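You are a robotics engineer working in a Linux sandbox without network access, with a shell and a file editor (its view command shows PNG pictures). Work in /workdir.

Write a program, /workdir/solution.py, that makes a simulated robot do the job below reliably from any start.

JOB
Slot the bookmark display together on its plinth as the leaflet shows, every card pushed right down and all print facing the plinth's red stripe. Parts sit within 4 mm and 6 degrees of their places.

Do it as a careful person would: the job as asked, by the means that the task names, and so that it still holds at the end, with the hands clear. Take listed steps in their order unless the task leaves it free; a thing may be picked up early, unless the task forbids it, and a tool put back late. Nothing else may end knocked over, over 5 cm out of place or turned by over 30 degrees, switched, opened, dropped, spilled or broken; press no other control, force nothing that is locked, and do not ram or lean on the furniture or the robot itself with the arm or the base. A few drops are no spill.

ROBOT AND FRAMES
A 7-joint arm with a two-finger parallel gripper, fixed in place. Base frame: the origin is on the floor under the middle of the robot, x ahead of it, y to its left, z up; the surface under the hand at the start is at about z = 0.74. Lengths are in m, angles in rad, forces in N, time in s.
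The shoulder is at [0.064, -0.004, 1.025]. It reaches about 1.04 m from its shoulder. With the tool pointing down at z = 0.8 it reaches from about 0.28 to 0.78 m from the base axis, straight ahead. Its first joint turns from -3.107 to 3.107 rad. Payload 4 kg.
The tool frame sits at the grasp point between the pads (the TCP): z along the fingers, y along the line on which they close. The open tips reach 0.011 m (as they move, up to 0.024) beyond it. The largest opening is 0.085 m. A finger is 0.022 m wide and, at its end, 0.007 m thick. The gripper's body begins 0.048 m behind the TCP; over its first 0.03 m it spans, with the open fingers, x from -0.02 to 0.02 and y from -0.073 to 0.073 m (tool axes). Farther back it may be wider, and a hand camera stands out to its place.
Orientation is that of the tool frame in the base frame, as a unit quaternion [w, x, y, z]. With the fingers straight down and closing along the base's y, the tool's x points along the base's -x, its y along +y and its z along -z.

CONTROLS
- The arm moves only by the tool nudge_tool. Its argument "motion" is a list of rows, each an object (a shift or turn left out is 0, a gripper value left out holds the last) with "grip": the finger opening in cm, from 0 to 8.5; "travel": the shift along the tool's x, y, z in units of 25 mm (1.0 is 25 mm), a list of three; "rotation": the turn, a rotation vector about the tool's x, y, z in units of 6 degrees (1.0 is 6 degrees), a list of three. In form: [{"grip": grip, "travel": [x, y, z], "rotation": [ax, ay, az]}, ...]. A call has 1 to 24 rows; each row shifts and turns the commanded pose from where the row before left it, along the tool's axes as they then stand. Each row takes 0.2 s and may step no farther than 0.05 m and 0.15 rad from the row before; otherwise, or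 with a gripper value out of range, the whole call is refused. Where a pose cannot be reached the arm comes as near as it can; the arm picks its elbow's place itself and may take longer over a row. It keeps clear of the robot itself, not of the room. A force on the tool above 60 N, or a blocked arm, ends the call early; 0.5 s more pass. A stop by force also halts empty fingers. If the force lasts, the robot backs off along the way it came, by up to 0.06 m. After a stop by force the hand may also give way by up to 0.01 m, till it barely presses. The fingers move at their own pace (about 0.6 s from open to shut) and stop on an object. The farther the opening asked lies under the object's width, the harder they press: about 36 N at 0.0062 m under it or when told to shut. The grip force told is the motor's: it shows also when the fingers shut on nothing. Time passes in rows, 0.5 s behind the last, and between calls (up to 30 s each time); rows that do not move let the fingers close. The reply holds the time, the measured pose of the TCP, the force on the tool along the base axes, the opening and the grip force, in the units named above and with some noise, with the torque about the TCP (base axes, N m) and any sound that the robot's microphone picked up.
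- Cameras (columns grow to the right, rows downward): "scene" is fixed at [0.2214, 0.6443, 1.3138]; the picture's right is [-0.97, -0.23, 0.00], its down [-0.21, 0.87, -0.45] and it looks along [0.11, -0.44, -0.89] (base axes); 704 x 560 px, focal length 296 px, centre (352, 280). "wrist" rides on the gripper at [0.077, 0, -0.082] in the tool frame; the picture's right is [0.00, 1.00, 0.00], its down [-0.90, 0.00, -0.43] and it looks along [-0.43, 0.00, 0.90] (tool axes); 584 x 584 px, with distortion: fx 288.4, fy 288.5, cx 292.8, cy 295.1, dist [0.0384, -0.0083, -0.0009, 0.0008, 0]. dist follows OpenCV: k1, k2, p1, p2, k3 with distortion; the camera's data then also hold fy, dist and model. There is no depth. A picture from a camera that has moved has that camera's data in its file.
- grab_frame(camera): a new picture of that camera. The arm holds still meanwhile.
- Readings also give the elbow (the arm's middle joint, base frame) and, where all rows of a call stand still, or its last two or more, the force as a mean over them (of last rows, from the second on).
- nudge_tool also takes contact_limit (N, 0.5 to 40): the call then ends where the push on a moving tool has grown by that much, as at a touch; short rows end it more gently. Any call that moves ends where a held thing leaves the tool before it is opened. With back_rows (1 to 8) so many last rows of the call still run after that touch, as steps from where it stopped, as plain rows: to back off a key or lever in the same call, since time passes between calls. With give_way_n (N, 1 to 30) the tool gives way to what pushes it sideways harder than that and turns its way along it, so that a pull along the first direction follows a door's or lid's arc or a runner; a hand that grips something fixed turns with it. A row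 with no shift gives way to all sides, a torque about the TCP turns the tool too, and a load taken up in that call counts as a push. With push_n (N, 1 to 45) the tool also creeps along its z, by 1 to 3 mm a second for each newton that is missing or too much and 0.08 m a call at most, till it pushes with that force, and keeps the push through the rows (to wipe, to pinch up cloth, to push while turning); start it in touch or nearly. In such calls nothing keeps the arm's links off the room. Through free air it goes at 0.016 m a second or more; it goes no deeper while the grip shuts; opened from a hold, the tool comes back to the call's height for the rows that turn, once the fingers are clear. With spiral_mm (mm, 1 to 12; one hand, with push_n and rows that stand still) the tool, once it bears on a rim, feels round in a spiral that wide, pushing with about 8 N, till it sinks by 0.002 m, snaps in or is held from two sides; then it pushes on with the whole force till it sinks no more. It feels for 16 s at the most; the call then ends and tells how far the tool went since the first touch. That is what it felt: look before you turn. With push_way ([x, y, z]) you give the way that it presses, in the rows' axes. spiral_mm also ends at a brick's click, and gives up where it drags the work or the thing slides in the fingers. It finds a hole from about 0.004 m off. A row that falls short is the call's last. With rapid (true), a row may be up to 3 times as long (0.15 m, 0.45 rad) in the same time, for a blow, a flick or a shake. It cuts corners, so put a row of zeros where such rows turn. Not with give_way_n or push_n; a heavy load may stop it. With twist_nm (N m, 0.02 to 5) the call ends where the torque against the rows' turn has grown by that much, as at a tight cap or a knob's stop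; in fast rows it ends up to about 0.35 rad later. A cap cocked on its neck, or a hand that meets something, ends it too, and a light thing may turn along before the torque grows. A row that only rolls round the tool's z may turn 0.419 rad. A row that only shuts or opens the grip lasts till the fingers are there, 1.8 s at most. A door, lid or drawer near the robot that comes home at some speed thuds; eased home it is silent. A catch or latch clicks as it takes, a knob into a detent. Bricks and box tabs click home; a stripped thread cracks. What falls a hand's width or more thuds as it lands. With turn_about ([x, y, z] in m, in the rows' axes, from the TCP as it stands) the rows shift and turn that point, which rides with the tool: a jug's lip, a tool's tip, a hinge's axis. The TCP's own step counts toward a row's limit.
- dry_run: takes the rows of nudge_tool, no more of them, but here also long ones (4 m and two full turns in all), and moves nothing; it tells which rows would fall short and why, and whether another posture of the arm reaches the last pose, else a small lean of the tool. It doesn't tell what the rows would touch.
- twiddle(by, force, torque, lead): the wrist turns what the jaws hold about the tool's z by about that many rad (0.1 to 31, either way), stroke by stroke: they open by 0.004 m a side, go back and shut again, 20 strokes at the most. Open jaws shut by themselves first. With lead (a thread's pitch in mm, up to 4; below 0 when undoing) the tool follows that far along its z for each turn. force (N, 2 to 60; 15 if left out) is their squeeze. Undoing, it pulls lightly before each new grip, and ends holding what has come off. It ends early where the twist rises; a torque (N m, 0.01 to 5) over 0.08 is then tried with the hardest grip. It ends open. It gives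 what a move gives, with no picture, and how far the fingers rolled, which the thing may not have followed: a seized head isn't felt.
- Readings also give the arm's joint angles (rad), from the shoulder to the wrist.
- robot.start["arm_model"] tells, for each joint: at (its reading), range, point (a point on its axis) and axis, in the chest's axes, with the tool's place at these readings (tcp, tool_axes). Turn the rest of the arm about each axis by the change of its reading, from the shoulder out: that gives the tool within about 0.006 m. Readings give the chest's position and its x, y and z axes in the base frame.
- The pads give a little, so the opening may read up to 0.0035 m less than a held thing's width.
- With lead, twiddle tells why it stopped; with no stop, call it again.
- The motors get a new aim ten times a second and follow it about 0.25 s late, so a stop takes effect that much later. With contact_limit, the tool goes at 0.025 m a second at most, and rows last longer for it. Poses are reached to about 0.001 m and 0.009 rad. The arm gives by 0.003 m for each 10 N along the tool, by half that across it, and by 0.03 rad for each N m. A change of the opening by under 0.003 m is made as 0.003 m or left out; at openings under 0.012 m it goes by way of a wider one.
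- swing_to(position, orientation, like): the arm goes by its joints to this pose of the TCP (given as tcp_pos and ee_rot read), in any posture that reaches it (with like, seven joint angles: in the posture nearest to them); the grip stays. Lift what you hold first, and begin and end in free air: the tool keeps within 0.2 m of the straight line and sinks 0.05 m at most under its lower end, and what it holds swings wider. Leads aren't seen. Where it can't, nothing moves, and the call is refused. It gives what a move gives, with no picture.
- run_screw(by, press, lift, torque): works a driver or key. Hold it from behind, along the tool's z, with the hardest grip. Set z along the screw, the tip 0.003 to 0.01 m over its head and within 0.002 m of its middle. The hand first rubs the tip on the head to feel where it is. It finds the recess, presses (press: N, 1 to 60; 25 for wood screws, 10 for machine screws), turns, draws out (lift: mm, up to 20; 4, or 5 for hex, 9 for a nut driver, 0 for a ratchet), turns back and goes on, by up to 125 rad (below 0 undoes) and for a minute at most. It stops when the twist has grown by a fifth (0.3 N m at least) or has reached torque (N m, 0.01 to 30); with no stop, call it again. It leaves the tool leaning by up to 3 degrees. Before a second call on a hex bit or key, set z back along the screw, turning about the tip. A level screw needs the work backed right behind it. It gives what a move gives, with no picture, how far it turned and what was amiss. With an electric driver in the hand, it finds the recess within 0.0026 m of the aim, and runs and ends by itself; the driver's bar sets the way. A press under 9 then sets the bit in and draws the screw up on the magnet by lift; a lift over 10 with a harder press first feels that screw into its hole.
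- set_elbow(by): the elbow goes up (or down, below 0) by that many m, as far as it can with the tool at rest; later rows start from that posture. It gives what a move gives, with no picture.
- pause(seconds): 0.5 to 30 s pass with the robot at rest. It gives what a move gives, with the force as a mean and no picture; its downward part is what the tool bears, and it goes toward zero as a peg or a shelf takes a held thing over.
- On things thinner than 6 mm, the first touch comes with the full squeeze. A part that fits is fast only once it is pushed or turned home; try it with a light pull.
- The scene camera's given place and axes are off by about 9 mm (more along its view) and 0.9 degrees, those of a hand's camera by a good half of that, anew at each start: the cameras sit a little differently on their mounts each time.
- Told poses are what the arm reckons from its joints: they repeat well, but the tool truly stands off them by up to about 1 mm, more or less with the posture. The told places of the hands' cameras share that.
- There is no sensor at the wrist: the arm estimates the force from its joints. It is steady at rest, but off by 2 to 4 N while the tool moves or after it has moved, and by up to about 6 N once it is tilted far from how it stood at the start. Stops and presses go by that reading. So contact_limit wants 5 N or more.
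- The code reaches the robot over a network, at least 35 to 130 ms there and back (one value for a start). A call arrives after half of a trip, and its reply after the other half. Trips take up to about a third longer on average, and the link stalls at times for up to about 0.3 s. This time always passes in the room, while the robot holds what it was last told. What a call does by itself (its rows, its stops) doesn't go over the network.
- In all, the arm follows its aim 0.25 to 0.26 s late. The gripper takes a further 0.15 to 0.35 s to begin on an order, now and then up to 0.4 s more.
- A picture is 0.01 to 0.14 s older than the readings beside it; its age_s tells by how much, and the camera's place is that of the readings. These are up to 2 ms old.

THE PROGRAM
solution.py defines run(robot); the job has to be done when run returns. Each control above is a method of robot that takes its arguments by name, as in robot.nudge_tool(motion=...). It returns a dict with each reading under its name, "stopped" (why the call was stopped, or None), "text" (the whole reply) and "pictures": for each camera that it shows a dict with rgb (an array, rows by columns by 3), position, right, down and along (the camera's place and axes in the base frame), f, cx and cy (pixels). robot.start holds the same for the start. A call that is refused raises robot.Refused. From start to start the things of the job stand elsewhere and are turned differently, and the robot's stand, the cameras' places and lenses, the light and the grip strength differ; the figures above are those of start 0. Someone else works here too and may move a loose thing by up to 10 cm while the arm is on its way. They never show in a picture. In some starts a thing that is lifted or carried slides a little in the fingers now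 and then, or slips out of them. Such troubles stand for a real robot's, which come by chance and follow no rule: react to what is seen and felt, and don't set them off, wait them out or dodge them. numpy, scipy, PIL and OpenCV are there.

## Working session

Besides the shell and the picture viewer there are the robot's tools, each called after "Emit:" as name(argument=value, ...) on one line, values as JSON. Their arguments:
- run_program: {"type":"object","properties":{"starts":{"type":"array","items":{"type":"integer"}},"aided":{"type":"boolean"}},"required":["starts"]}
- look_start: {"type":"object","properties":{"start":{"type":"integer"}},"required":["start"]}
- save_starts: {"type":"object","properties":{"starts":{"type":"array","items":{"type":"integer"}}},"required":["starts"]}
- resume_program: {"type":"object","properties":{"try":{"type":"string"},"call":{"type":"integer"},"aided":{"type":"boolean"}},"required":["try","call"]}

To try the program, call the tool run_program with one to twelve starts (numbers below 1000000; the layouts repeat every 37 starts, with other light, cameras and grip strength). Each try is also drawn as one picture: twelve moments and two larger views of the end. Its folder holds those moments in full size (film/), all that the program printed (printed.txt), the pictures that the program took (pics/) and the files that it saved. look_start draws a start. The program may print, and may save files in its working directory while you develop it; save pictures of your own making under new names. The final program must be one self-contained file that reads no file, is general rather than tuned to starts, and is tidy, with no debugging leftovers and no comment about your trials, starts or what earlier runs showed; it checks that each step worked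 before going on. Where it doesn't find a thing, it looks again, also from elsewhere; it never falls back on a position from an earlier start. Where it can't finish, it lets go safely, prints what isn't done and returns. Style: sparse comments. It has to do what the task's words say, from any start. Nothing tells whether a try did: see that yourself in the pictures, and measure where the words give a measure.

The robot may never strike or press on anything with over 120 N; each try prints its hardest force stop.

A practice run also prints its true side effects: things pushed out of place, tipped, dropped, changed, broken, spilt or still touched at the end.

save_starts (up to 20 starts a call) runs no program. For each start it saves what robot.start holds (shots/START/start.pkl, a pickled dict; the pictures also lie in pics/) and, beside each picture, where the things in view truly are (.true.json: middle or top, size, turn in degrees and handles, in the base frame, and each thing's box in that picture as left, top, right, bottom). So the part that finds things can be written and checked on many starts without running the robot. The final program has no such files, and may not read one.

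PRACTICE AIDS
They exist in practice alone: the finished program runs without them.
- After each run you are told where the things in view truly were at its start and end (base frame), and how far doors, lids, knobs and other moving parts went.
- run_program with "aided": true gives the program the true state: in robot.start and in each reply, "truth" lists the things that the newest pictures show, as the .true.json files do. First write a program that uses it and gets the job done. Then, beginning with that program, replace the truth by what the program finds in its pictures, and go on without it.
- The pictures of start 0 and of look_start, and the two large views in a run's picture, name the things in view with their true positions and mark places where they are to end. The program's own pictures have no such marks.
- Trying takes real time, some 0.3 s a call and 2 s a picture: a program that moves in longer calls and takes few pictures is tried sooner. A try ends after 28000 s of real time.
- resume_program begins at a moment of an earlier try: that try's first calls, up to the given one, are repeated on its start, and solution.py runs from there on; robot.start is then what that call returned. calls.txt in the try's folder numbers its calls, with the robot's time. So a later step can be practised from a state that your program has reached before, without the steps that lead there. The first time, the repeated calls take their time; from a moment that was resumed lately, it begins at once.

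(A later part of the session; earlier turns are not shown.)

```bash
cd /workdir; cat src/d_plan.py
```

```text
OPEN = 0.014
BACK_OFF = pose((0, 0, -0.06))


class Seat:
    """A card's place in a base. It starts to slot in at `entry` over that, and counts as in within `play`.

    With a cant, it goes in corner first."""

    def __init__(self, base, local, entry, play=3.5 * MM, force=15, cant=0.0):
        self.base, self.local, self.entry, self.play, self.force, self.cant = base, local, entry, play, force, cant

    @property
    def pose(self):
        return self.base.pose @ self.local

    def above(self, height):
        return self.base.pose @ pose((0, 0, height), (0, self.cant * np.clip(height / self.entry, 0, 1), 0)) @ self.local

    def gap(self, T):
        """How high the higher end of a card at this pose is over the seat."""
        ends = [(x, 0, 0) for x in (-SIDE_X * MM, SIDE_X * MM)]
        return (apply(T, ends) - apply(self.pose, ends))[:, 2].max()


def rests_of(slab):
    """The poses in which a card stands firmly on one of its edges along the x axis, and how far each is from upright."""
    for a, b in zip(slab.hull, np.roll(slab.hull, -1, 0)):
        angle = np.arctan2(b[2] - a[2], b[0] - a[0])
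        T = pose(turn=(0, angle, 0)) @ pose(-(a + b) / 2)
        if abs(apply(T, slab.weight)[0]) < np.linalg.norm(b - a) / 2 - 8 * MM:
            yield T, abs(angle)


def line(a, b, step):
    """Poses from a to b."""
    shift, turn = b[:3, 3] - a[:3, 3], turn_of(inv(a) @ b)
    shares = np.linspace(0, 1, int((np.linalg.norm(shift) + 0.12 * np.linalg.norm(turn)) / step) + 2)[:, None]
    return pose(shares * shift) @ a @ pose(turn=shares * turn)


class Grasp:
    """`approach` is the open hand's pose in the card's frame and `held` the card's in the shut hand's.

    A pitched hand gets one finger under the edge of a lying card, which then tips up between the pads."""

    def __init__(self, approach, held, opening, cost):
        self.approach, self.held, self.opening, self.cost = approach, held, opening, cost
        self.lift = None


class Planner:
    """Finds a way to take a loose card by its faces and stand it in a free groove, touching nothing else."""

    def __init__(self, arm, card, room, holders, edge):
        self.arm, self.card, self.room, self.holders, self.edge = arm, card, room, holders, edge
        self.slab = SLABS[card.kind]
        self.rests = list(rests_of(self.slab))
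        self.skin = np.vstack([EDGES[card.kind].points[::2], self.slab.face(7 * MM)])
        self.sunk = np.minimum(clearance(room, apply(card.pose, self.skin)), 0) - 1.2 * MM

    def margins(self, poses, opening, card=None):
        """How far the hand keeps off everything, the card at that pose included."""
        centres, radii = hand_spheres(opening)
        points = apply(poses, centres)
        solids = self.room + ([] if card is None else [(self.card.kind, card)])
        _, inward, up = np.moveaxis(apply(inv(self.edge), points), -1, 0)
        table = np.clip(-inward - 2 * MM, up + MM, up + 0.025)
        return (np.minimum(clearance(solids, points), table) - radii).min(-1)

    def open_to_above(self, T, opening, card):
        """Whether the open hand can come down and in along its fingers to that pose."""
        back = T @ BACK_OFF
        return (self.margins(line(T, back, 5 * MM), opening, card).min() > 0.5 * MM
                and self.margins(line(back, shifted(back, (0, 0, 0.2)), 0.01), opening, card).min() > 4 * MM
                and self.arm.can_reach(T) and self.arm.can_reach(back))

    def passes(self, tools, cards):
        """Whether the shut hand and the card can go through these poses without shoving anything."""
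        return self.margins(tools, 4 * MM).min() > 0 and np.sum(clearance(self.room, apply(cards, self.skin)) < self.sunk) < 4

    def grasps(self):
        points, ways = Slab(self.slab.hull[:, ::2] / MM).rim(10 * MM, 3 * MM)
        edges = pose(points, np.outer(-np.arctan2(ways[:, 2], ways[:, 0]), (0, 1, 0)))
        pad = np.array(list(product(np.arange(-10, 11, 2.5), [0], np.arange(-21, 0, 2.5)))) * MM
        shove, found = 5 * np.linalg.norm(self.card.pose[:2, 1]), []
        for slant, pitch, depth in product(range(-45, 46, 15), (0, 12, 24, 33, 42, 52), (8, 13, 20, 30)):
            if pitch and (abs(slant) > 30 or depth > 20):
                continue
            slant, pitch, depth = slant * DEG, pitch * DEG, depth * MM
            rise = (depth + 11 * MM * abs(np.tan(slant))) * np.tan(pitch)
            opening = round(max(rise + 4 * MM / np.cos(pitch) + 3 * MM + depth / 6, OPEN - MM), 3)
            for side, flip in product((1, -1) if pitch else (1,), (0, np.pi)):
                start = edges @ pose(turn=(0, slant, 0))
                area = (self.slab.depth_at(apply(start, pad + (0, 0, depth))[..., ::2]) > 0).mean(1)
                start, area = start[area > 0.25], area[area > 0.25]
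                turned = pose(turn=(0, 0, flip))
                approach = start @ pose(turn=(side * pitch, 0, 0)) @ pose((0, side * rise / 2, depth - fingertip(opening))) @ turned
                held = inv(start @ pose((0, 0, depth - fingertip(4 * MM))) @ turned)
                margin = self.margins(self.card.pose @ approach, opening)
                lever = apply(held, [self.slab.weight])[:, 0, 0] / 0.04
                cost = (pitch / (15 * DEG) + (shove if pitch else 0) + abs(slant) + lever ** 2
                        + 4 * (1 - area) + 3 * np.maximum(1 - margin / (4 * MM), 0))
                found += [Grasp(approach[i], held[i], opening, cost[i]) for i in np.flatnonzero(margin > 0.5 * MM)]
        return found

    def lift(self, grasp):
        """The tool's way out with the card: tipping it about its far edge, then clear of what is round it."""
        T, card = self.card.pose @ grasp.approach, self.card.pose
        far = pose(apply(inv(grasp.held), (0, 0, apply(grasp.held, self.slab.hull)[:, 2].max())))
        lying, gripped = card @ far, T @ grasp.held @ far
        cards = line(lying, shifted(gripped, (lying - gripped)[:3, 3]), 5 * MM) @ inv(far)
        arc = (cards @ inv(grasp.held) - T)[:, :3, 3]
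        tipping = shifted(T, arc - np.linspace(arc[0], 0, len(arc)))
        if not self.passes(tipping, cards):
            return None
        tipped, up = tipping[-1], np.array([0, 0, 1])
        for way in (up, unit(up - T[2, 1] * T[:3, 1]), -T[:3, 2]):
            out = shifted(tipped, 0.1 * way)
            path = np.concatenate([line(tipped, out, 5 * MM), line(out, shifted(out, (0, 0, 0.15)), 0.01)])
            if way[2] > 0.3 and self.arm.can_reach(out) and self.passes(path, path @ grasp.held):
                return tipping[1:], out

    def seats(self, held):
        """The free grooves, and ways to stand the card in them, each with its cost."""
        for holder, (rest, askew), facing in product(self.holders, self.rests, (0, np.pi)):
            for across in holder.free_grooves():
                local = flat_pose(0, across, 0, facing) @ rest
                fingers = local[:3, :3] @ held[2, :3]
                lean = np.arctan2(fingers[0], -fingers[2])
                if abs(lean) < 95 * DEG:
                    seat = Seat(holder, local, 0.026, play=0.01, force=8, cant=np.copysign(5 * DEG, lean))
                    yield seat, lean ** 2 + (5 + 2 * askew if askew else 0)

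    def can_stand(self, held, seat):
        T = seat.pose @ inv(held)
        over = seat.above(0.06) @ inv(held)
        later = seat.pose @ pointing_down(self.card.grip, 0)
        return (self.margins(line(T, shifted(T, (0, 0, 0.2)), 0.01), OPEN).min() > 4 * MM
                and (seat.local[2, 2] < 0.99 or self.margins(later, OPEN) > -3 * MM)
                and self.open_to_above(T, OPEN, seat.pose) and self.arm.can_reach(over))

    def good_seats(self, held, limit=np.inf):
        options = sorted(self.seats(held), key=lambda option: option[1])
        return ((seat, cost) for seat, cost in options if cost < limit and self.can_stand(held, seat))

    def best_grasp(self):
        best, least = None, np.inf
        rated = [(grasp.cost + min((cost for _, cost in self.seats(grasp.held)), default=np.inf), grasp) for grasp in self.grasps()]
        for bound, grasp in sorted(rated, key=lambda pair: pair[0]):
            if bound > least - 0.5:
                break
            if not self.open_to_above(self.card.pose @ grasp.approach, grasp.opening, self.card.pose):
                continue
            grasp.lift = self.lift(grasp)
            if grasp.lift:
                for _, cost in islice(self.good_seats(grasp.held, least - grasp.cost), 1):
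                    best, least = grasp, grasp.cost + cost
        return best

    def best_slide(self):
        """The tool's way for sliding the card toward the table's edge, from as near its middle as may be."""
        slab, slope = self.slab, np.linalg.norm(self.card.pose[:2, 1])
        if slope > 0.45:
            return None
        relief, beside = Relief(self), slab.rim(0.01)[0] + (SLOT * MM, 0, 0)
        slots = beside[(slab.distance(beside) > MM) & (slab.distance(beside + (3.5 * MM, 0, 0)) < 0)]
        for spots, hook in ((slots if slope > 0.025 else [], 12 * DEG), (slab.face(0.013), 0)):
            for spot in sorted(spots, key=lambda spot: np.linalg.norm(spot - slab.weight)):
                if way := Slide(self, relief, spot, hook).way():
                    return way


class Relief:
    """How high the things round a lying card stand over the table, up to 4 cm. What overhangs the card is left out."""

    CELL = 4 * MM

    def __init__(self, planner):
        self.origin = planner.edge @ pose((-0.7, -0.15, 0))
        grid = np.stack(np.meshgrid(np.arange(0, 1.4, self.CELL), np.arange(0, 0.7, self.CELL), 0), -1)[:, :, 0]
        floor, lying = apply(self.origin, grid), planner.card.pose
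        heights = np.max([z * (clearance(planner.room, floor + (0, 0, z)) < 2.5 * MM) for z in np.arange(14) * 3 * MM], 0)
        card = (lying[:3, 3] - floor) @ lying[:3, 1] / lying[2, 1]
        under = planner.slab.distance(apply(inv(lying), floor + card[..., None] * (0, 0, 1))) < self.CELL
        heights[under] = np.clip(card - planner.slab.half, 0, heights)[under]
        self.maps = np.float32(np.dstack([cv2.dilate(heights, np.ones((size, size))) for size in (1, 3, 5, 9)]))

    def at(self, points):
        """The heights at the points, then the greatest ones within 4, 8 and 16 mm of them."""
        return sample(self.maps, apply(inv(self.origin), points)[:, :2] / self.CELL, cv2.INTER_NEAREST).T


class Slide:
    """Finds a way to slide a lying card, under the shut fingertips, till it sticks out over the table's edge.

    Stops are cells of a grid: along the edge, and toward it. The card rides over what it lies on,
    but never uphill, which would shove that along. With a hook, the hand leans by that angle so that
    a corner of the fingertips sits in a slot, and the way ends once the card is down on the table."""

    CELL, STEP_UP = 0.01, 5 * MM

    def __init__(self, planner, relief, spot, hook):
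        self.planner, self.arm, self.relief, self.hook = planner, planner.arm, relief, hook
        lying, edge = planner.card.pose, planner.edge
        self.spot = np.r_[apply(lying, spot)[:2], TABLE_Z]
        levelled = pose(turn=np.cross(lying[:3, 1] * np.sign(lying[2, 1]), (0, 0, 1)))
        self.points = apply(levelled, (planner.skin - spot) @ lying[:3, :3].T)
        self.along, inward, _ = apply(inv(edge) @ lying, [spot, planner.slab.weight]).min(0) - (0, 0.014, 0)
        self.rows = max(round(inward / self.CELL), 1)
        self.step = edge[:3, :2] * (self.CELL, -inward / self.rows)
        self.ground, self.rest = cache(self.ground), cache(self.rest)

    def ground(self, cell):
        return self.relief.at(self.spot + self.step @ cell + self.points)

    def rest(self, cell):
        """The height of the pressed card's underside at the spot, and its slope."""
        terms = np.insert(self.points[:, :2], 0, 1, axis=1)
        plane = linprog((1, 0, 0), -terms, -self.ground(cell)[0], bounds=(-0.45, 0.45)).x
        return plane[0], plane[1:]

    def tool(self, cell, stance, above=0.0):
        at = self.spot + self.step @ cell + (0, 0, self.rest(cell)[0] + 2 * self.planner.slab.half + above)
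        T = pointing_down(at, stance[0]) @ pose(turn=(*stance[1:], 0))
        tip = -np.sign(T[2, :3].round(6)) * (0.011, 0.007, fingertip(0))
        return self.arm.within_reach(T @ inv(pose(tip)), tip)

    def way(self):
        """The tool's poses along the way, or None."""
        queue, seen = [], set()
        headings = self.arm.azimuth(self.spot) + np.arange(-135, 136, 45) * DEG
        for stance in product(headings, {-self.hook, self.hook}, {-self.hook, self.hook}):
            descent = [self.tool((0, 0), stance, above) for above in np.arange(0.2, 0.005, -0.01)]
            if self.planner.margins(np.array(descent), 0).min() > MM:
                queue.append((0, 0, stance, [(0, 0)]))
        while queue:
            _, cost, stance, cells = heappop(queue)
            i, j = cells[-1]
            if j == self.rows and len(cells) > 7:
                propped = sum(self.rest(cell)[0] > 0.1 * MM for cell in cells)
                return [self.tool(cell, stance) for cell in (cells[:propped + 2] if self.hook else cells)]
            height, slope = self.rest((i, j))
            for cell in product((i - 1, i, i + 1), (j - 1, j, min(j + 1, self.rows))):
                blocked, *tight = (self.ground(cell) - height - self.points[:, :2] @ slope).max(1) > self.STEP_UP
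                if blocked or (cell, stance) in seen or self.rest(cell)[0] > height + 0.4 * MM:
                    continue
                seen.add((cell, stance))
                T = self.tool(cell, stance, 0.01)
                room = self.planner.margins(T, 0)
                if room > 0 and T[2, 2] < -0.87 and abs(self.along + cell[0] * self.CELL) < 0.5:
                    risk = np.dot(tight, (12, 6, 2)) + 6 * max(1 - room / 0.01, 0)
                    total = cost + np.hypot(cell[0] - i, cell[1] - j) * (1 + risk)
                    heappush(queue, (total + 1.5 * (self.rows - cell[1]), total, stance, cells + [cell]))
```

```bash
cd /workdir; cat dev/dbg.py; echo ------; cat dev/t61.py; echo -----; cat dev/res.py; echo ----; cat dev/lim.py; echo ----; cat dev/sl3.py; ls runs/070_start8
```

```text
import pickle, sys
np.set_printoptions(precision=1, suppress=True, linewidth=200)
SHOTS = []
LAST = {}
LOG = open('log.txt', 'w')
def log(*a, **k): print(*a, file=LOG, flush=True, **k)
def both(*a): print(*a); log(*a)
def p6(T): return np.r_[T[:3, 3] * 1000, turn_of(T) / DEG]
_feel = Arm.feel_down
def feel(self, *a): print('  feel', LAST['card']); return _feel(self, *a)
Arm.feel_down = feel
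def callers():
    f, out = sys._getframe(2), []
    while f:
        if isinstance(f.f_locals.get('self'), Job) and not f.f_code.co_name.startswith('<') and f.f_code.co_name != 'g': out.append(f.f_code.co_name)
        f = f.f_back
    return out
def keep(view, arm, tag):
    job = LAST['job']
    SHOTS.append(dict(rgb=cv2.imencode('.png', view.rgb.astype(np.uint8))[1], told=view.told, tool=view.tool, opening=view.opening, mount=view.mount, tag=tag,
        focal=view.focal, centre=view.centre, dist=view.dist, time=arm.reading['time'], aim=arm.aim, truth=LAST.get('truth'), card=LAST.get('card'),
        plinth=job.plinth.pose, cards=[(c.kind, c.pose, c.base is job.plinth) for c in job.cards], holders=[h.pose for h in job.holders],
        leaflet=job.leaflet.pose, edge=job.edge, last=None, bases=[(None, None) if c.base is None else ((job.plinth, *job.holders).index(c.base), c.base.cards[c]) for c in job.cards]))
    log(f'[{len(SHOTS) - 1}] {tag} t={arm.reading["time"]} call={LAST["calls"]}')
_look = Arm.look
def look(self):
    view = _look(self); keep(view, self, '<'.join(callers()[:3])); return view
Arm.look = look
_scene = Job.scene
def scene(self):
    view = _scene(self); keep(view, self.arm, 'scene'); return view
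Job.scene = scene
def truth_off(kind, T):
    """True middle in the estimated frame (mm), true tilt, yaw error."""
    ts = [t for t in LAST.get('truth') or [] if t['name'].startswith('display' if kind == 'plinth' else kind)]
    if not ts or kind == 'groove' or T is None: return ''
    mid = np.array([0, 0, -0.006]) if kind == 'plinth' else np.insert((SLABS[kind].outline.min(0) + SLABS[kind].outline.max(0)) / 2, 1, 0)
    t = min(ts, key=lambda t: np.linalg.norm(t['centre'] - apply(T, mid)))
    yaw = wrap((t['yaw'] + (90 if kind in ('side', 'divider') else 0)) * DEG - yaw_of(T)) / DEG
    return f"true{(apply(inv(T), t['centre']) - mid) * 1000} yaw {yaw:.1f} tilt {np.degrees(np.arccos(min(T[2, 2], 1))):.0f}/{t.get('tilt', 0)}"
_fit = Fit.__init__
def fit(self, views, parts, guess, *a, **k):
    _fit(self, views, parts, guess, *a, **k)
    log('    fit', parts[0][0], len(parts), f'{self.share:.2f} {self.count}', p6(inv(guess) @ self.pose), truth_off(parts[0][0], self.pose @ parts[0][1]))
Fit.__init__ = fit
_upd = Hold.update
def upd(self, view):
    _upd(self, view)
    log(f'    hold {self.match:.2f} ', self.slide / (MM, MM, MM, DEG), truth_off(LAST['card'].split()[0], view.tool @ self.card))
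Hold.update = upd
_cal = calibrate
def calibrate(*a):
    r = _cal(*a); log('    cal', p6(r[0]), f'{r[2]:.2f}', truth_off('plinth', r[1])); return r
def traced(name, short=False):
    f = getattr(Job, name)
    def g(self, *a, **k):
        if name == 'place': LAST['card'] = a[0].name; log('=====', a[0].name)
        try: r = f(self, *a, **k)
        except Dropped:
            log(f'  {name} DROPPED')
            if name == 'still_held': LAST['drop'] = self.arm.tool; both('DROP', LAST['card'], callers()[:3], 't', self.arm.reading['time'], self.arm.reading['tcp_pos'], 'call', LAST['calls'])
            raise
        if name != 'still_held':
            log(f'  {name} ->', r if isinstance(r, (bool, np.bool_, type(None))) else 'ok')
            if short and (r is None or (isinstance(r, (bool, np.bool_)) and not r)): print('  no', name, LAST['card'], 'call', LAST['calls'])
        return r
    setattr(Job, name, g)
for n in ('place', 'still_held', 'take_stock', 'fetch'): traced(n)
for n in ('grab', 'lift', 'press', 'sight', 'seated', 'carry', 'locate', 'insert'): traced(n, True)
_gap = Seat.gap
def gap(self, T):
    r = _gap(self, T); log(f'    gap {r * 1000:.1f} F', LAST['job'].arm.force); return r
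Seat.gap = gap
import time as _time
def announced(name):
    f = getattr(Job, name)
    def g(self, card, *a):
        t0, c0 = self.arm.reading['time'], LAST['calls']
        log('--', name)
        try: return f(self, card, *a)
        finally: print(f'  {name} {card.name} calls {c0}-{LAST["calls"]} {self.arm.reading["time"] - t0:.0f}s', 'base', None if card.base is None else (self.plinth, *self.holders).index(card.base), truth_off(card.kind, card.pose) if name == 'seek' else '')
    setattr(Job, name, g)
for n in ('seek', 'rescue', 'stand', 'slide'):
    if hasattr(Job, n): announced(n)
_bg = Planner.best_grasp
def bg(self, *a):
    t0 = _time.time(); g = _bg(self, *a); SHOTS and SHOTS[-1].update(last=self.card.pose, state=([b.pose for b in (LAST['job'].plinth, *LAST['job'].holders, LAST['job'].leaflet)]))
    if g is None: both(f'  plan none {_time.time() - t0:.0f}s')
    else: both(f'  plan cost {g.cost:.1f} open {g.opening} pitch {np.degrees(np.arcsin(g.approach[1,2])):.0f} at', g.approach[:3,3]*1000, f'{_time.time() - t0:.0f}s')
    return g
Planner.best_grasp = bg
_job = Job.__init__
def job_init(self, robot):
    LAST['job'] = self; LAST['calls'] = 0
    for name in ('nudge_tool', 'swing_to', 'pause', 'set_elbow', 'grab_frame', 'dry_run'):
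        def wrapper(_f=getattr(robot, name), _n=name, **kw):
            LAST['calls'] += 1
            try: r = _f(**kw)
            except robot.Refused as e:
                both('  refused', _n, callers()[:2], str(e)[:40] if _n == 'swing_to' else str(e)[:200]); log(kw); LAST['calls'] -= 1; raise
            if _n == 'swing_to': log('    swing like', np.round(kw['like'], 2).tolist(), 'got', np.round(r['joint angles'], 2).tolist())
            if _n == 'grab_frame': LAST['truth'] = r.get('truth')
            elif _n != 'dry_run' and (r['stopped'] or 'out of reach' in r['text']):
                log('   ', _n, len(kw.get('motion', [])), kw.get('contact_limit'), 'tcp', r['tcp_pos'], 'F', r['wrist_force'], 'o', r['opening'], 'STOP', str(r['stopped'])[:90], [l for l in r['text'].split('\n') if 'reach' in l or 'joint angles' in l] if 'out of reach' in r['text'] else '')
                if 'out of reach' in r['text'] or (r['stopped'] and not kw.get('contact_limit') and 'left the tool' not in r['stopped'] and not kw.get('push_n')): print('  stop', callers()[:3], str(r['stopped'])[:60], 'call', LAST['calls'])
            return r
        setattr(robot, name, wrapper)
    _job(self, robot)
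Job.__init__ = job_init
_run = run
def run(robot):
    try:
        _run(robot)
    finally:
        pickle.dump(SHOTS, open('shots.pkl', 'wb'))
        print('t', LAST['job'].arm.reading['time'], 'calls', LAST['calls'])
------
exec(open("/workdir/dev/t60.py").read().rsplit("if __name__",1)[0])
ims=[]
for r in sys.argv[1:]:
    job,card=lost53() if r=='53' else lost(r); t0=time.time(); way=job.planner(card).best_slide(); t1=time.time()-t0
    ims.append(draw(job,card,way,r)); print(r,card.name,way and len(way),f'{t1:.0f}s',way and max(np.degrees(np.arccos(-T[2,2])) for T in way))
    if way: print('   spot',(apply(inv(card.pose),apply(way[0],(0,0,fingertip(0))))-SLABS[card.kind].weight)*1000,'z',[round((apply(T,(0,0,fingertip(0)))[2]-.74)*1000) for T in way])
    if way: print('   y.n deg',np.degrees(way[0][:3,1]@card.pose[:3,1]).round(1),'roll',[round(np.degrees(T[2,1])) for T in way[:24]])
show(ims,3)
-----

CASES = {
}
def which(robot):
    import glob, json, os
    cases = dict(CASES)
    if os.path.exists('/workdir/dev/cases.json'): cases.update(json.load(open('/workdir/dev/cases.json')))
    def t(r, c): return float(open(f'/workdir/runs/{r}/calls.txt').read().split('\n')[c - 1].split()[1])
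    return min(cases, key=lambda r: abs(t(r, cases[r]) - robot.start['time']))
def run(robot):
    r = which(robot)
    job = boot(robot, r, int(r.split('start')[1]))
    card = next(c for c in job.cards if c.name == LAST['card'])
    print(r, card.name)
    card.move_to(None)
    card.pose = shifted(card.pose, (job.arm.tool[:3, 3] - card.middle) * (1, 1, 0))
    try:
        job.release()
        job.place(card)
    except Unfinished as why:
        print('Not done:', why)
    finally:
        pickle.dump(SHOTS, open('shots.pkl', 'wb'))
        print('t', job.arm.reading['time'], 'calls', LAST['calls'])
----

_sl = Job.slide
def sl(self, card):
    LAST['n'] = LAST.get('n', 0) + 1
    if LAST['n'] > 4: raise Unfinished('test')
    _sl(self, card)
Job.slide = sl
----

_drag = Job.drag
_fit2 = Fit.__init__
def fit2(self, *a, **k): _fit2(self, *a, **k); LAST['fit'] = self
Fit.__init__ = fit2
def drag(self, card, stops):
    r = _drag(self, card, stops); print(f"{LAST['fit'].share:.2f}/{LAST['fit'].count}", end=' '); return r
Job.drag = drag
calls.txt
film
film.png
log.txt
pics
printed.txt
shots.pkl
solution.py
```

```bash
cd /workdir; cat src/c_arm.py; sed -n 1,229p src/a_geom.py
```

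```text
POLE_AZIMUTH = 1.35


def reading_pose(reading):
    w, x, y, z = reading["ee_rot"]
    return pose(reading["tcp_pos"], Rotation.from_quat([x, y, z, w]).as_rotvec())


def pointing_down(at, heading, pitch=0.0):
    """The tool with its x along the heading; a pitch swings the fingers toward that heading."""
    return flat_pose(*at, heading) @ pose(turn=(np.pi, 0, 0)) @ pose(turn=(0, pitch, 0))


def fingertip(opening):
    """How far beyond the TCP the tips reach."""
    return np.sqrt(0.0571 ** 2 - (opening / 2 - 0.0054) ** 2) - 0.0325


@cache
def hand_spheres(opening):
    """The middles and radii of spheres that stand for the hand, its cameras and the wrist."""
    gap, tip = opening / MM / 2, fingertip(opening) / MM
    finger = [(x, gap + 3.25, tip - z, 3.25) for x in (-7.75, 0, 7.75) for z in (3.25, 10, 17, 25, 34)]
    finger += [(x, gap + 8, tip - z, 4.5) for x in (-3.5, 3.5) for z in (10.5, 19, 28, 36)]
    outer = [(gap + 8, tip - 41), (gap + 26, tip - 51), (56 + gap / 6, -64 - gap / 2)]
    finger += [(x, y, z, 8) for x in (-6, 6) for a, b in zip(outer, outer[1:]) for y, z in np.linspace(a, b, 4)[1:]]
    finger += [(x, y, z, 8) for x in (-13, 13) for y, z in np.linspace((gap + 7, tip - 45), (13, -55), 4)]
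    finger += [(0, 45, -80, 20), (60, 25, -165, 32)]
    body = [(80, 0, -100, 32), (0, 0, -90, 42)] + [(0, 0, z, 55) for z in range(-135, -330, -45)]
    spheres = np.vstack([finger, np.multiply(finger, (1, -1, 1, 1)), body]) * MM
    return spheres[:, :3], spheres[:, 3]


def zyz(matrix):
    """Euler angles about z, y and z."""
    return (np.arctan2(matrix[1, 2], matrix[0, 2]), np.arccos(np.clip(matrix[2, 2], -1, 1)),
            np.arctan2(matrix[2, 1], -matrix[2, 0]))


class Arm:
    """Moves the tool to poses in the base frame, keeping count of the pose that the robot aims at."""

    def __init__(self, robot):
        self.robot = robot
        self.reading = robot.start
        self.aim = self.tool
        self.mount = np.eye(4)
        self.tool_seats = []
        self.model = model = robot.start["arm_model"]
        self.chest = np.array(robot.start["chest position"])
        points = np.array(model["point"])
        self.shoulder = self.chest + (points[0][0], points[0][1], points[1][2])
        self.upper, self.fore, self.hand = (np.linalg.norm(a - b) for a, b in (
            (points[3], points[1]), (points[5], points[3]), (model["tcp"], points[5])))
        self.limits = np.array(model["range"])

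    @property
    def tool(self):
        return reading_pose(self.reading)

    @property
    def force(self):
        return np.array(self.reading["wrist_force"])

    def azimuth(self, point):
        return np.arctan2(point[1] - self.shoulder[1], point[0] - self.shoulder[0])

    def slack(self, T):
        """How much farther the arm could stretch at this pose."""
        return self.upper + self.fore - np.linalg.norm(apply(T, (0, 0, -self.hand)) - self.shoulder)

    def joints(self, T, swivel=0.0):
        """Joint angles for a pose, with the elbow swung aside from straight up by the swivel."""
        reach = apply(T, (0, 0, -self.hand)) - self.shoulder
        span = np.clip(np.linalg.norm(reach), 0.15, self.upper + self.fore - 1e-4)
        side = Rotation.from_rotvec(swivel * unit(reach)).apply(unit(np.cross((0, 0, 1), reach)))
        lift = np.arccos((self.upper ** 2 + span ** 2 - self.fore ** 2) / (2 * self.upper * span))
        bend = np.arccos((span ** 2 - self.upper ** 2 - self.fore ** 2) / (2 * self.upper * self.fore))
        upper = Rotation.from_rotvec(-lift * side).apply(unit(reach))
        frame = np.column_stack([np.cross(side, upper), side, upper])
        q1, q2, q3 = zyz(frame)
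        if abs(q3) > np.pi / 2:
            q1, q2, q3 = wrap(q1 + np.pi), -q2, wrap(q3 + np.pi)
        q5, q6, q7 = zyz((frame @ pose(turn=(0, bend, 0))[:3, :3]).T @ T[:3, :3])
        return np.array([q1, q2, -q3, bend, -q5, q6, wrap(np.pi - q7)])

    def tool_for(self, joints):
        T, tool = pose(self.chest), pose(self.model["tcp"])
        tool[:3, :3] = np.transpose(self.model["tool_axes"])
        for angle, at, point, axis in zip(joints, self.model["at"], self.model["point"], self.model["axis"]):
            T = T @ pose(point, (angle - at) * unit(np.array(axis))) @ inv(pose(point))
        return T @ tool

    def rows(self, start, end, step):
        turn = turn_of(inv(start) @ end)
        shift = end[:3, 3] - start[:3, 3]
        count = max(1, int(np.ceil(max(np.linalg.norm(shift) / step, np.linalg.norm(turn) / min(0.14, 8 * step)))))
        stops = [shifted(start, shift * i / count) @ pose(turn=turn * i / count) for i in range(count + 1)]
        return [({"travel": ((inv(a) @ b)[:3, 3] / 0.025).tolist(), "rotation": (turn / count / (6 * DEG)).tolist()}, b)
                for a, b in zip(stops, stops[1:])]

    def move(self, *targets, step=0.035, **options):
        """Straight lines through the targets. False if a touch, a lost grip or the arm's reach ended the move."""
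        plan = [row for a, b in zip((self.aim,) + targets, targets) for row in self.rows(a, b, step)]
        for first in range(0, len(plan), 24):
            rows, stops = zip(*plan[first:first + 24])
            self.reading = self.robot.nudge_tool(motion=list(rows), **options)
            path, self.aim = (self.aim,) + stops, stops[-1]
            if self.reading["stopped"] or "out of reach" in self.reading["text"]:
                self.aim = self.nearest_on(path) if "row's line" in self.reading["text"] else self.tool
                return False
        return True

    def nearest_on(self, path):
        at = self.tool[:3, 3]
        near = []
        for a, b in zip(path, path[1:]):
            way = b[:3, 3] - a[:3, 3]
            share = np.clip((at - a[:3, 3]) @ way / max(way @ way, 1e-12), -1, 1)
            near.append(shifted(a, share * way) @ pose(turn=max(share, 0) * turn_of(inv(a) @ b)))
        return min(near, key=lambda T: np.linalg.norm(T[:3, 3] - at))

    def posture(self, T):
        """The joint angles for a pose that best keep the joints off their stops and the elbow off the stand's pole."""
        def cost(option):
            swivel, q = option
            near_stops = np.abs(q[3:]) - self.limits[3:, 1] + (0.15, 0.5, 0.2, 0.6)
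            excess = np.maximum(np.r_[near_stops, q[0] - POLE_AZIMUTH, 0.4 - q[5]], 0)
            return swivel ** 2 + 6 * excess @ excess + 0.04 * abs(q[6] - self.reading["joint angles"][6])

        return min(((swivel, self.joints(T, swivel)) for swivel in np.arange(-12, 13) * 0.1), key=cost)[1]

    def can_reach(self, T):
        return self.slack(T) > 0.012 and (np.abs(self.posture(T)) < self.limits[:, 1] - 0.15).all()

    def swing(self, T, like=None):
        """Goes by the joints, which also makes the robot's aim exact again. For free air only."""
        x, y, z, w = Rotation.from_matrix(T[:3, :3]).as_quat()
        like = np.clip(self.posture(T) if like is None else like, *self.limits.T)
        try:
            self.reading = self.robot.swing_to(position=T[:3, 3].tolist(), orientation=[w, x, y, z], like=like.tolist())
        except self.robot.Refused:
            return False
        self.aim = T if np.linalg.norm(self.tool[:3, 3] - T[:3, 3]) < 1.8 * MM else self.tool
        return not self.reading["stopped"]

    def raised(self, T, height):
        return self.within_reach(shifted(T, (0, 0, max(height - T[2, 3], 0))))

    def go(self, T, height):
        """Up to a height, across by the joints (if need be, in stages) and down to the pose."""
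        if self.aim[2, 3] < height - 0.005:
            self.move(self.raised(self.aim, height))
        over = self.raised(T, height)
        if not self.swing(over):
            for joints in np.linspace(self.reading["joint angles"], self.posture(over), 6)[1:-1]:
                self.swing(self.raised(self.tool_for(joints), height), joints)
            if not self.swing(over):
                return self.travel(T, height)
        return T[2, 3] >= height or self.move(self.within_reach(T))

    def within_reach(self, T, pivot=(0, 0, 0)):
        """The pose, with the wrist leaning toward the robot about the pivot as far as it takes to get there."""
        azimuth = self.azimuth(T[:3, 3])
        axis = T[:3, :3].T @ (np.sin(azimuth), -np.cos(azimuth), 0)
        for angle in np.arange(0, 40, 0.5) * DEG:
            lean = T @ pose(pivot, axis * angle) @ inv(pose(pivot))
            if self.slack(lean) >= 7 * MM:
                break
        return lean

    def polar(self, T, roll=0.0):
        """Azimuth, radius, height, heading against the azimuth (the one nearest to the wrist's roll) and tilt."""
        azimuth = self.azimuth(T[:3, 3])
        heading = np.arctan2(T[1, 0] + T[0, 1], T[0, 0] - T[1, 1])
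        tilt = turn_of(inv(pointing_down(T[:3, 3], heading)) @ T)
        radius = np.linalg.norm((T[:3, 3] - self.shoulder)[:2])
        return np.r_[azimuth, radius, T[2, 3], roll + wrap(heading - azimuth - roll), tilt]

    def from_polar(self, azimuth, radius, z, heading, *tilt):
        x, y = self.shoulder[:2] + radius * np.array([np.cos(azimuth), np.sin(azimuth)])
        return self.within_reach(pointing_down((x, y, z), azimuth + heading) @ pose(turn=tilt))

    def travel(self, T, height=0.0):
        """Up to a height, round the base and down to the pose; the wrist never rolls through its stop."""
        here = self.polar(self.aim, self.reading["joint angles"][6])
        there = self.polar(T, self.posture(T)[6])
        up, over = (np.r_[stop[:2], max(stop[2], height), stop[3:]] for stop in (here, there))
        path = []
        for a, b in ((here, up), (up, over), (over, there)):
            count = int(np.ceil(np.max(np.abs(b - a) / (0.05, 0.03, 0.04, 0.09, 0.07, 0.07, 0.07)) - 0.01))
            path += [self.from_polar(*(a + (b - a) * (i + 1) / count)) for i in range(count)]
        return self.move(*path, step=0.048) if path else True

    def feel_down(self, force, spiral_mm):
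        way = self.aim[:3, :3].T @ (0, 0, -1)
        self.reading = self.robot.nudge_tool(motion=[{}] * 3, push_n=force, push_way=way.tolist(), spiral_mm=spiral_mm)
        self.aim = self.tool

    def grip(self, opening):
        self.reading = self.robot.nudge_tool(motion=[{"grip": opening * 100}])

    def look(self):
        picture = self.robot.grab_frame(camera="wrist")["pictures"]["wrist"]
        if len(self.tool_seats) < 12:
            seat = inv(View(picture).told) @ self.tool
            self.tool_seats.append(np.r_[seat[:3, 3], turn_of(seat)])
        seat = np.mean(self.tool_seats, 0)
        view = View(picture, pose(seat[:3], seat[3:]), self.reading["opening"])
        view.mount = self.mount
        return view
"""Slots the bookmark display together: two sides, three tiers, the divider and the header."""
from functools import cache, cached_property
from heapq import heappop, heappush
from itertools import islice, product

import cv2
import numpy as np
from scipy.ndimage import gaussian_filter, gaussian_filter1d
from scipy.optimize import least_squares, linprog
from scipy.spatial.transform import Rotation

MM = 0.001
DEG = np.pi / 180
TABLE_Z = 0.74
PLINTH_TOP = TABLE_Z + 0.012
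GROOVE_FLOOR = TABLE_Z + 0.006


def pose(at=(0, 0, 0), turn=(0, 0, 0)):
    """A pose as a 4 by 4 matrix, or a stack of them."""
    T = np.zeros(max(np.shape(at)[:-1], np.shape(turn)[:-1]) + (4, 4))
    T[..., :3, :3] = Rotation.from_rotvec(np.array(turn, float)).as_matrix()
    T[..., :3, 3], T[..., 3, 3] = at, 1
    return T


def flat_pose(x, y, z, yaw):
    return pose((x, y, z), (0, 0, yaw))


def inv(T):
    return np.linalg.inv(T)


def apply(T, points):
    """The points under a pose, or under each of a stack of poses."""
    return np.asarray(points) @ T[..., :3, :3].swapaxes(-1, -2) + (T[:3, 3] if T.ndim == 2 else T[:, None, :3, 3])


def turn_of(T):
    return Rotation.from_matrix(T[:3, :3]).as_rotvec()


def yaw_of(T):
    return np.arctan2(T[1, 0], T[0, 0])


def shifted(T, by):
    return pose(by) @ T


def unit(v):
    return v / np.maximum(np.linalg.norm(v, axis=-1, keepdims=True), 1e-12)


def wrap(angle):
    return (angle + np.pi) % (2 * np.pi) - np.pi


class Slab:
    """An outline in the x-z plane (mm, anticlockwise), thick along y."""

    CELL = 0.25 * MM

    def __init__(self, outline, thickness=4.0):
        self.outline = np.array(outline, float) * MM
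        self.corners = np.insert(self.outline, 1, 0, axis=1)
        self.hull = np.insert(cv2.convexHull(np.float32(self.outline))[:, 0], 1, 0, axis=1).astype(float)
        self.middle = (self.hull.min(0) + self.hull.max(0)) / 2
        self.half = thickness * MM / 2
        self.low = self.outline.min(0) - 2 * MM
        self.high = self.outline.max(0) + 2 * MM
        size = np.ceil((self.high - self.low) / self.CELL).astype(int) + 1
        filled = np.zeros(size[::-1], np.uint8)
        cv2.fillPoly(filled, [np.round((self.outline - self.low) / self.CELL).astype(np.int32)], 1)
        self.depth = self.CELL * (cv2.distanceTransform(filled, cv2.DIST_L2, 3)
                                  - cv2.distanceTransform(1 - filled, cv2.DIST_L2, 3))

    @cached_property
    def weight(self):
        """The centre of mass."""
        return self.face(5 * MM).mean(0)

    def depth_at(self, xz):
        """How far inside the outline the points lie."""
        cell = np.round((np.clip(xz, self.low, self.high) - self.low) / self.CELL).astype(int)
        return self.depth[cell[..., 1], cell[..., 0]]

    def distance(self, points):
        """How far outside the slab the points lie; below zero inside it."""
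        xz = points[..., ::2]
        beyond = np.linalg.norm(xz - np.clip(xz, self.low, self.high), axis=-1)
        flat, across = beyond - self.depth_at(xz), np.abs(points[..., 1]) - self.half
        return np.where((flat > 0) & (across > 0), np.hypot(flat, across), np.maximum(flat, across))

    def face(self, step):
        """A grid of points well inside the outline."""
        grid = np.stack(np.meshgrid(*(np.arange(a + 7 * MM, b, step) for a, b in zip(self.low, self.high))), -1)
        return np.insert(grid[self.depth_at(grid) > 3 * MM], 1, 0, axis=1)

    def rim(self, step, inset=0.0):
        """Points along the outline, with their directions."""
        points, ways = [], []
        for a, b in zip(self.outline, np.roll(self.outline, -1, 0)):
            length = np.linalg.norm(b - a) - 2 * inset
            count = int(round(length / step))
            way = unit(b - a)
            for i in range(count):
                x, z = a + way * (inset + (i + 0.5) * length / count)
                points.append((x, 0, z))
                ways.append((way[0], 0, way[1]))
        return np.array(points), np.array(ways)

    def blocks(self, points, eye):
        """Whether the slab stands between each point and the eye (all in its own frame)."""
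        rays = eye - points
        rays[np.abs(rays) < 1e-9] = 1e-9
        skin = 0.3 * MM
        a = (np.array([self.low[0], skin - self.half, self.low[1]]) - points) / rays
        b = (np.array([self.high[0], self.half - skin, self.high[1]]) - points) / rays
        enter = np.maximum(np.minimum(a, b).max(1), 0)
        leave = np.minimum(np.maximum(a, b).min(1), 1)
        crossing = np.flatnonzero(enter < leave)
        t = enter[crossing, None] + (leave - enter)[crossing, None] * np.linspace(0, 1, 32)
        along = points[crossing, None] + t[..., None] * rays[crossing, None]
        blocked = np.zeros(len(points), bool)
        blocked[crossing] = (self.depth_at(along[..., ::2]) > 2 * skin).any(1)
        return blocked


SLOT, FLARE, FLARE_DEPTH = 2.2, 5.2, 4.0
SIDE_X = 62.0
ROW_Y = (-48.0, -9.0, 29.0, 49.0)
TABS = ((-52.0, -32.0), (16.0, 50.0))
TAB_DEPTH = 11.0


def slot_from_below(x, depth):
    return [(x - FLARE, 0), (x - SLOT, FLARE_DEPTH), (x - SLOT, depth),
            (x + SLOT, depth), (x + SLOT, FLARE_DEPTH), (x + FLARE, 0)]


def slot_from_above(x, lip, floor):
    return [(x + FLARE, lip), (x + SLOT, lip - FLARE_DEPTH), (x + SLOT, floor),
            (x - SLOT, floor), (x - SLOT, lip - FLARE_DEPTH), (x - FLARE, lip)]


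def side_outline():
    def top(x):
        return 81.0 + x * 35.0 / 64
    outline = [(-64, 0)]
    for a, b in TABS:
        outline += [(a, 0), (a, 3 - TAB_DEPTH), (a + 3, -TAB_DEPTH), (b - 3, -TAB_DEPTH), (b, 3 - TAB_DEPTH), (b, 0)]
    outline += [(64, 0), (64, top(64))]
    for x, floor in zip(ROW_Y[::-1], (82, 50, 40, 27)):
        outline += [(x + FLARE, top(x + FLARE))] + slot_from_above(x, top(x - FLARE), floor)
    return outline + [(-64, top(-64))]


def cross_outline(slot_depth, top):
    return [(-78, 0)] + slot_from_below(-SIDE_X, slot_depth) + slot_from_below(SIDE_X, slot_depth) + [(78, 0)] + top


def tier_outline(height, slot_depth, floor):
    return cross_outline(slot_depth, [(78, height)] + slot_from_above(0, height, floor) + [(-78, height)])


def divider_outline():
    slots = [point for x, depth in zip(ROW_Y, (38.5, 55, 71)) for point in slot_from_below(x, depth)]
    return [(-63, 0)] + slots + [(43, 0), (43, 135), (20, 135), (-63, 81)]


def box(x0, x1, z0, z1):
    return [(x0, z0), (x1, z0), (x1, z1), (x0, z1)]


GROOVE = [(-20, -6), (20, -6), (20, 0), (12.3, 0), (12.3, 20), (2.3, 20), (2.3, 0),
          (-2.3, 0), (-2.3, 20), (-12.3, 20), (-12.3, 0), (-20, 0)]
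OUTLINES = dict(side=side_outline(), divider=divider_outline(), yellow=tier_outline(69, 26, 38.5),
                orange=tier_outline(93, 39, 55), red=tier_outline(115, 49, 71),
                header=cross_outline(26, [(78, 129), (51, 145), (-51, 145), (-78, 129)]))
PRINTED = ("yellow", "orange", "red", "header")
SLABS = {kind: Slab(outline) for kind, outline in OUTLINES.items()}
SLABS.update(groove=Slab(GROOVE, 140), block=Slab(box(-85, 85, -72, 72), 12), leaflet=Slab(box(-210, 210, 0, 297), 6))


def clearance(solids, points):
    """How far the points are from the nearest solid; solids are (kind, pose) pairs."""
    return np.min([SLABS[kind].distance(apply(inv(T), points)) for kind, T in solids if kind in SLABS], 0)


class Edges:
    """Points on a body's edges; each has a direction and the normals of the two faces that meet there.

    An edge of a white area also has the way toward its darker side."""

    def __init__(self, points, ways, first, second, darker=None):
        self.points, self.ways = np.array(points, float), np.array(ways, float)
        self.first, self.second = (np.broadcast_to(normal, self.points.shape) for normal in (first, second))
        self.darker = None if darker is None else np.array(darker, float)


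def slab_edges(slab, above=-1.0):
    points, ways = slab.rim(2.5 * MM, 0.6 * MM)
    outward = np.cross(ways, (0, -1, 0))
    parts = [(points + (0, sign * slab.half, 0), ways, outward, np.tile((0, sign, 0), (len(points), 1)))
             for sign in (-1, 1)]
    corners = slab.corners
    after = np.cross(unit(np.roll(corners, -1, 0) - corners), (0, -1, 0))
    for y in np.linspace(-1, 1, max(3, int(slab.half / (2 * MM)))) * (slab.half - 1.4 * MM):
        parts.append((corners + (0, y, 0), np.tile((0, 1, 0), (len(corners), 1)), np.roll(after, 1, 0), after))
    columns = [np.concatenate(column) for column in zip(*parts)]
    return Edges(*(column[columns[0][:, 2] > above] for column in columns))


def plinth_edges():
    marks = [(-85, 85, -72, 72, 1, 5), (-80, 80, -69.6, -64, -1, 2)]
    marks += [(x - SLOT, x + SLOT, a - 0.2, b + 0.2, -1, 1.5) for x in (-SIDE_X, SIDE_X) for a, b in TABS]
    points, ways, darker = [], [], []
    for x0, x1, y0, y1, sign, inset in marks:
        at, way = Slab(box(x0, x1, y0, y1)).rim(2.5 * MM, inset * MM)
        points.append(at[:, [0, 2, 1]])
        ways.append(way[:, [0, 2, 1]])
        darker.append(sign * np.cross(ways[-1], (0, 0, 1)))
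    return Edges(np.concatenate(points), np.concatenate(ways), (0, 0, 1), (0, 0, 1), np.concatenate(darker))


EDGES = {kind: slab_edges(SLABS[kind]) for kind in (*OUTLINES, "leaflet")}
EDGES.update(plinth=plinth_edges(), groove=slab_edges(SLABS["groove"], above=0.019))
```

```bash
cd /workdir; cat dev/t60.py | head -70; ls dev | head -100
```

```text
exec(open("/workdir/dev/t51.py").read().rsplit("if __name__",1)[0])
import json
def picview(run,n,ref):
    d=json.load(open(f'/workdir/runs/{run}/pics/{n:03d}_wrist.json')); d['rgb']=cv2.imread(f'/workdir/runs/{run}/pics/{n:03d}_wrist.png')[:,:,::-1]
    v=View(d,inv(ref['told'])@ref['tool'],OPEN); v.mount=ref['mount']; return v
def lost53():
    r='055_start53'; S=shots(r); i=[i for i,s in enumerate(S) if s['tag'].startswith('watch<sight<carry')][0]
    job,card,S=state(r,i); job.edge=S[i]['edge']
    f='/tmp/lost_53.pkl'
    if not os.path.exists(f):
        vs=[picview('054_start53',n,S[i]) for n in (55,57,60,62,65,67,70)]
        job.take_stock(vs); room=job.room(card)
        fit=max((Fit(vs,card.parts,T,(4*MM,)*3+(0.03,)*3,(0.01,)*3+(0.1,)*3,room) for T in hunt(vs,card.kind,room,np.array([.5,.35,.75]),0.08,[card.pose])),key=lambda f:(f.share-.45)*f.count)
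        print(fit.share,fit.count)
        pickle.dump((fit.pose,[b.pose for b in (job.plinth,*job.holders,job.leaflet)]),open(f,'wb'))
    card.pose,B=pickle.load(open(f,'rb'))
    for b,T in zip((job.plinth,*job.holders,job.leaflet),B): b.stand_at(T)
    return job,card
if __name__=='__main__':
    job,card=lost53(); print(card.middle*1000,card.pose[:3,1])
    P=job.planner(card); s=Slide(P)
    for heading in job.arm.azimuth(s.spot) + np.array([0, -45, 45, -90, 90, -135, 135,180]) * DEG:
        descent = [s.tool((0, 0), heading, above) for above in np.arange(0.2, 0.005, -0.01)]
        print(np.degrees(heading).round(), P.margins(np.array(descent), 0).min()*1000)
    for j in range(3,-8,-1): print(' '.join(f"{'d' if s.state((i,j))[0] else 'p'}{s.state((i,j))[1]*1000:5.1f}" for i in range(-14,3)))
    show([draw(job,card,None,'53')],1)
base.py
cal0.py
cases.json
chk_outline.py
dbg.py
dbg_v1.py
e1.py
e10.py
e11.py
e2.py
e3.py
e4.py
e5.py
e6.py
e7.py
e8.py
e9.py
ed.py
final_054.py
fr.py
hunt_lines.py
inject.py
k1.py
lay.py
lim.py
log.py
off.py
ov.py
res.py
sc.py
sh2.py
sl.py
sl2.py
sl3.py
src_v1
src_v2
src_v3
t20.py
t21.py
t22.py
t24.py
t30.py
t31.py
t40.py
t41.py
t42.py
t43.py
t50.py
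t51.py
t60.py
t61.py
trk.py
true30.pkl
vis0.py
xlib.py
```

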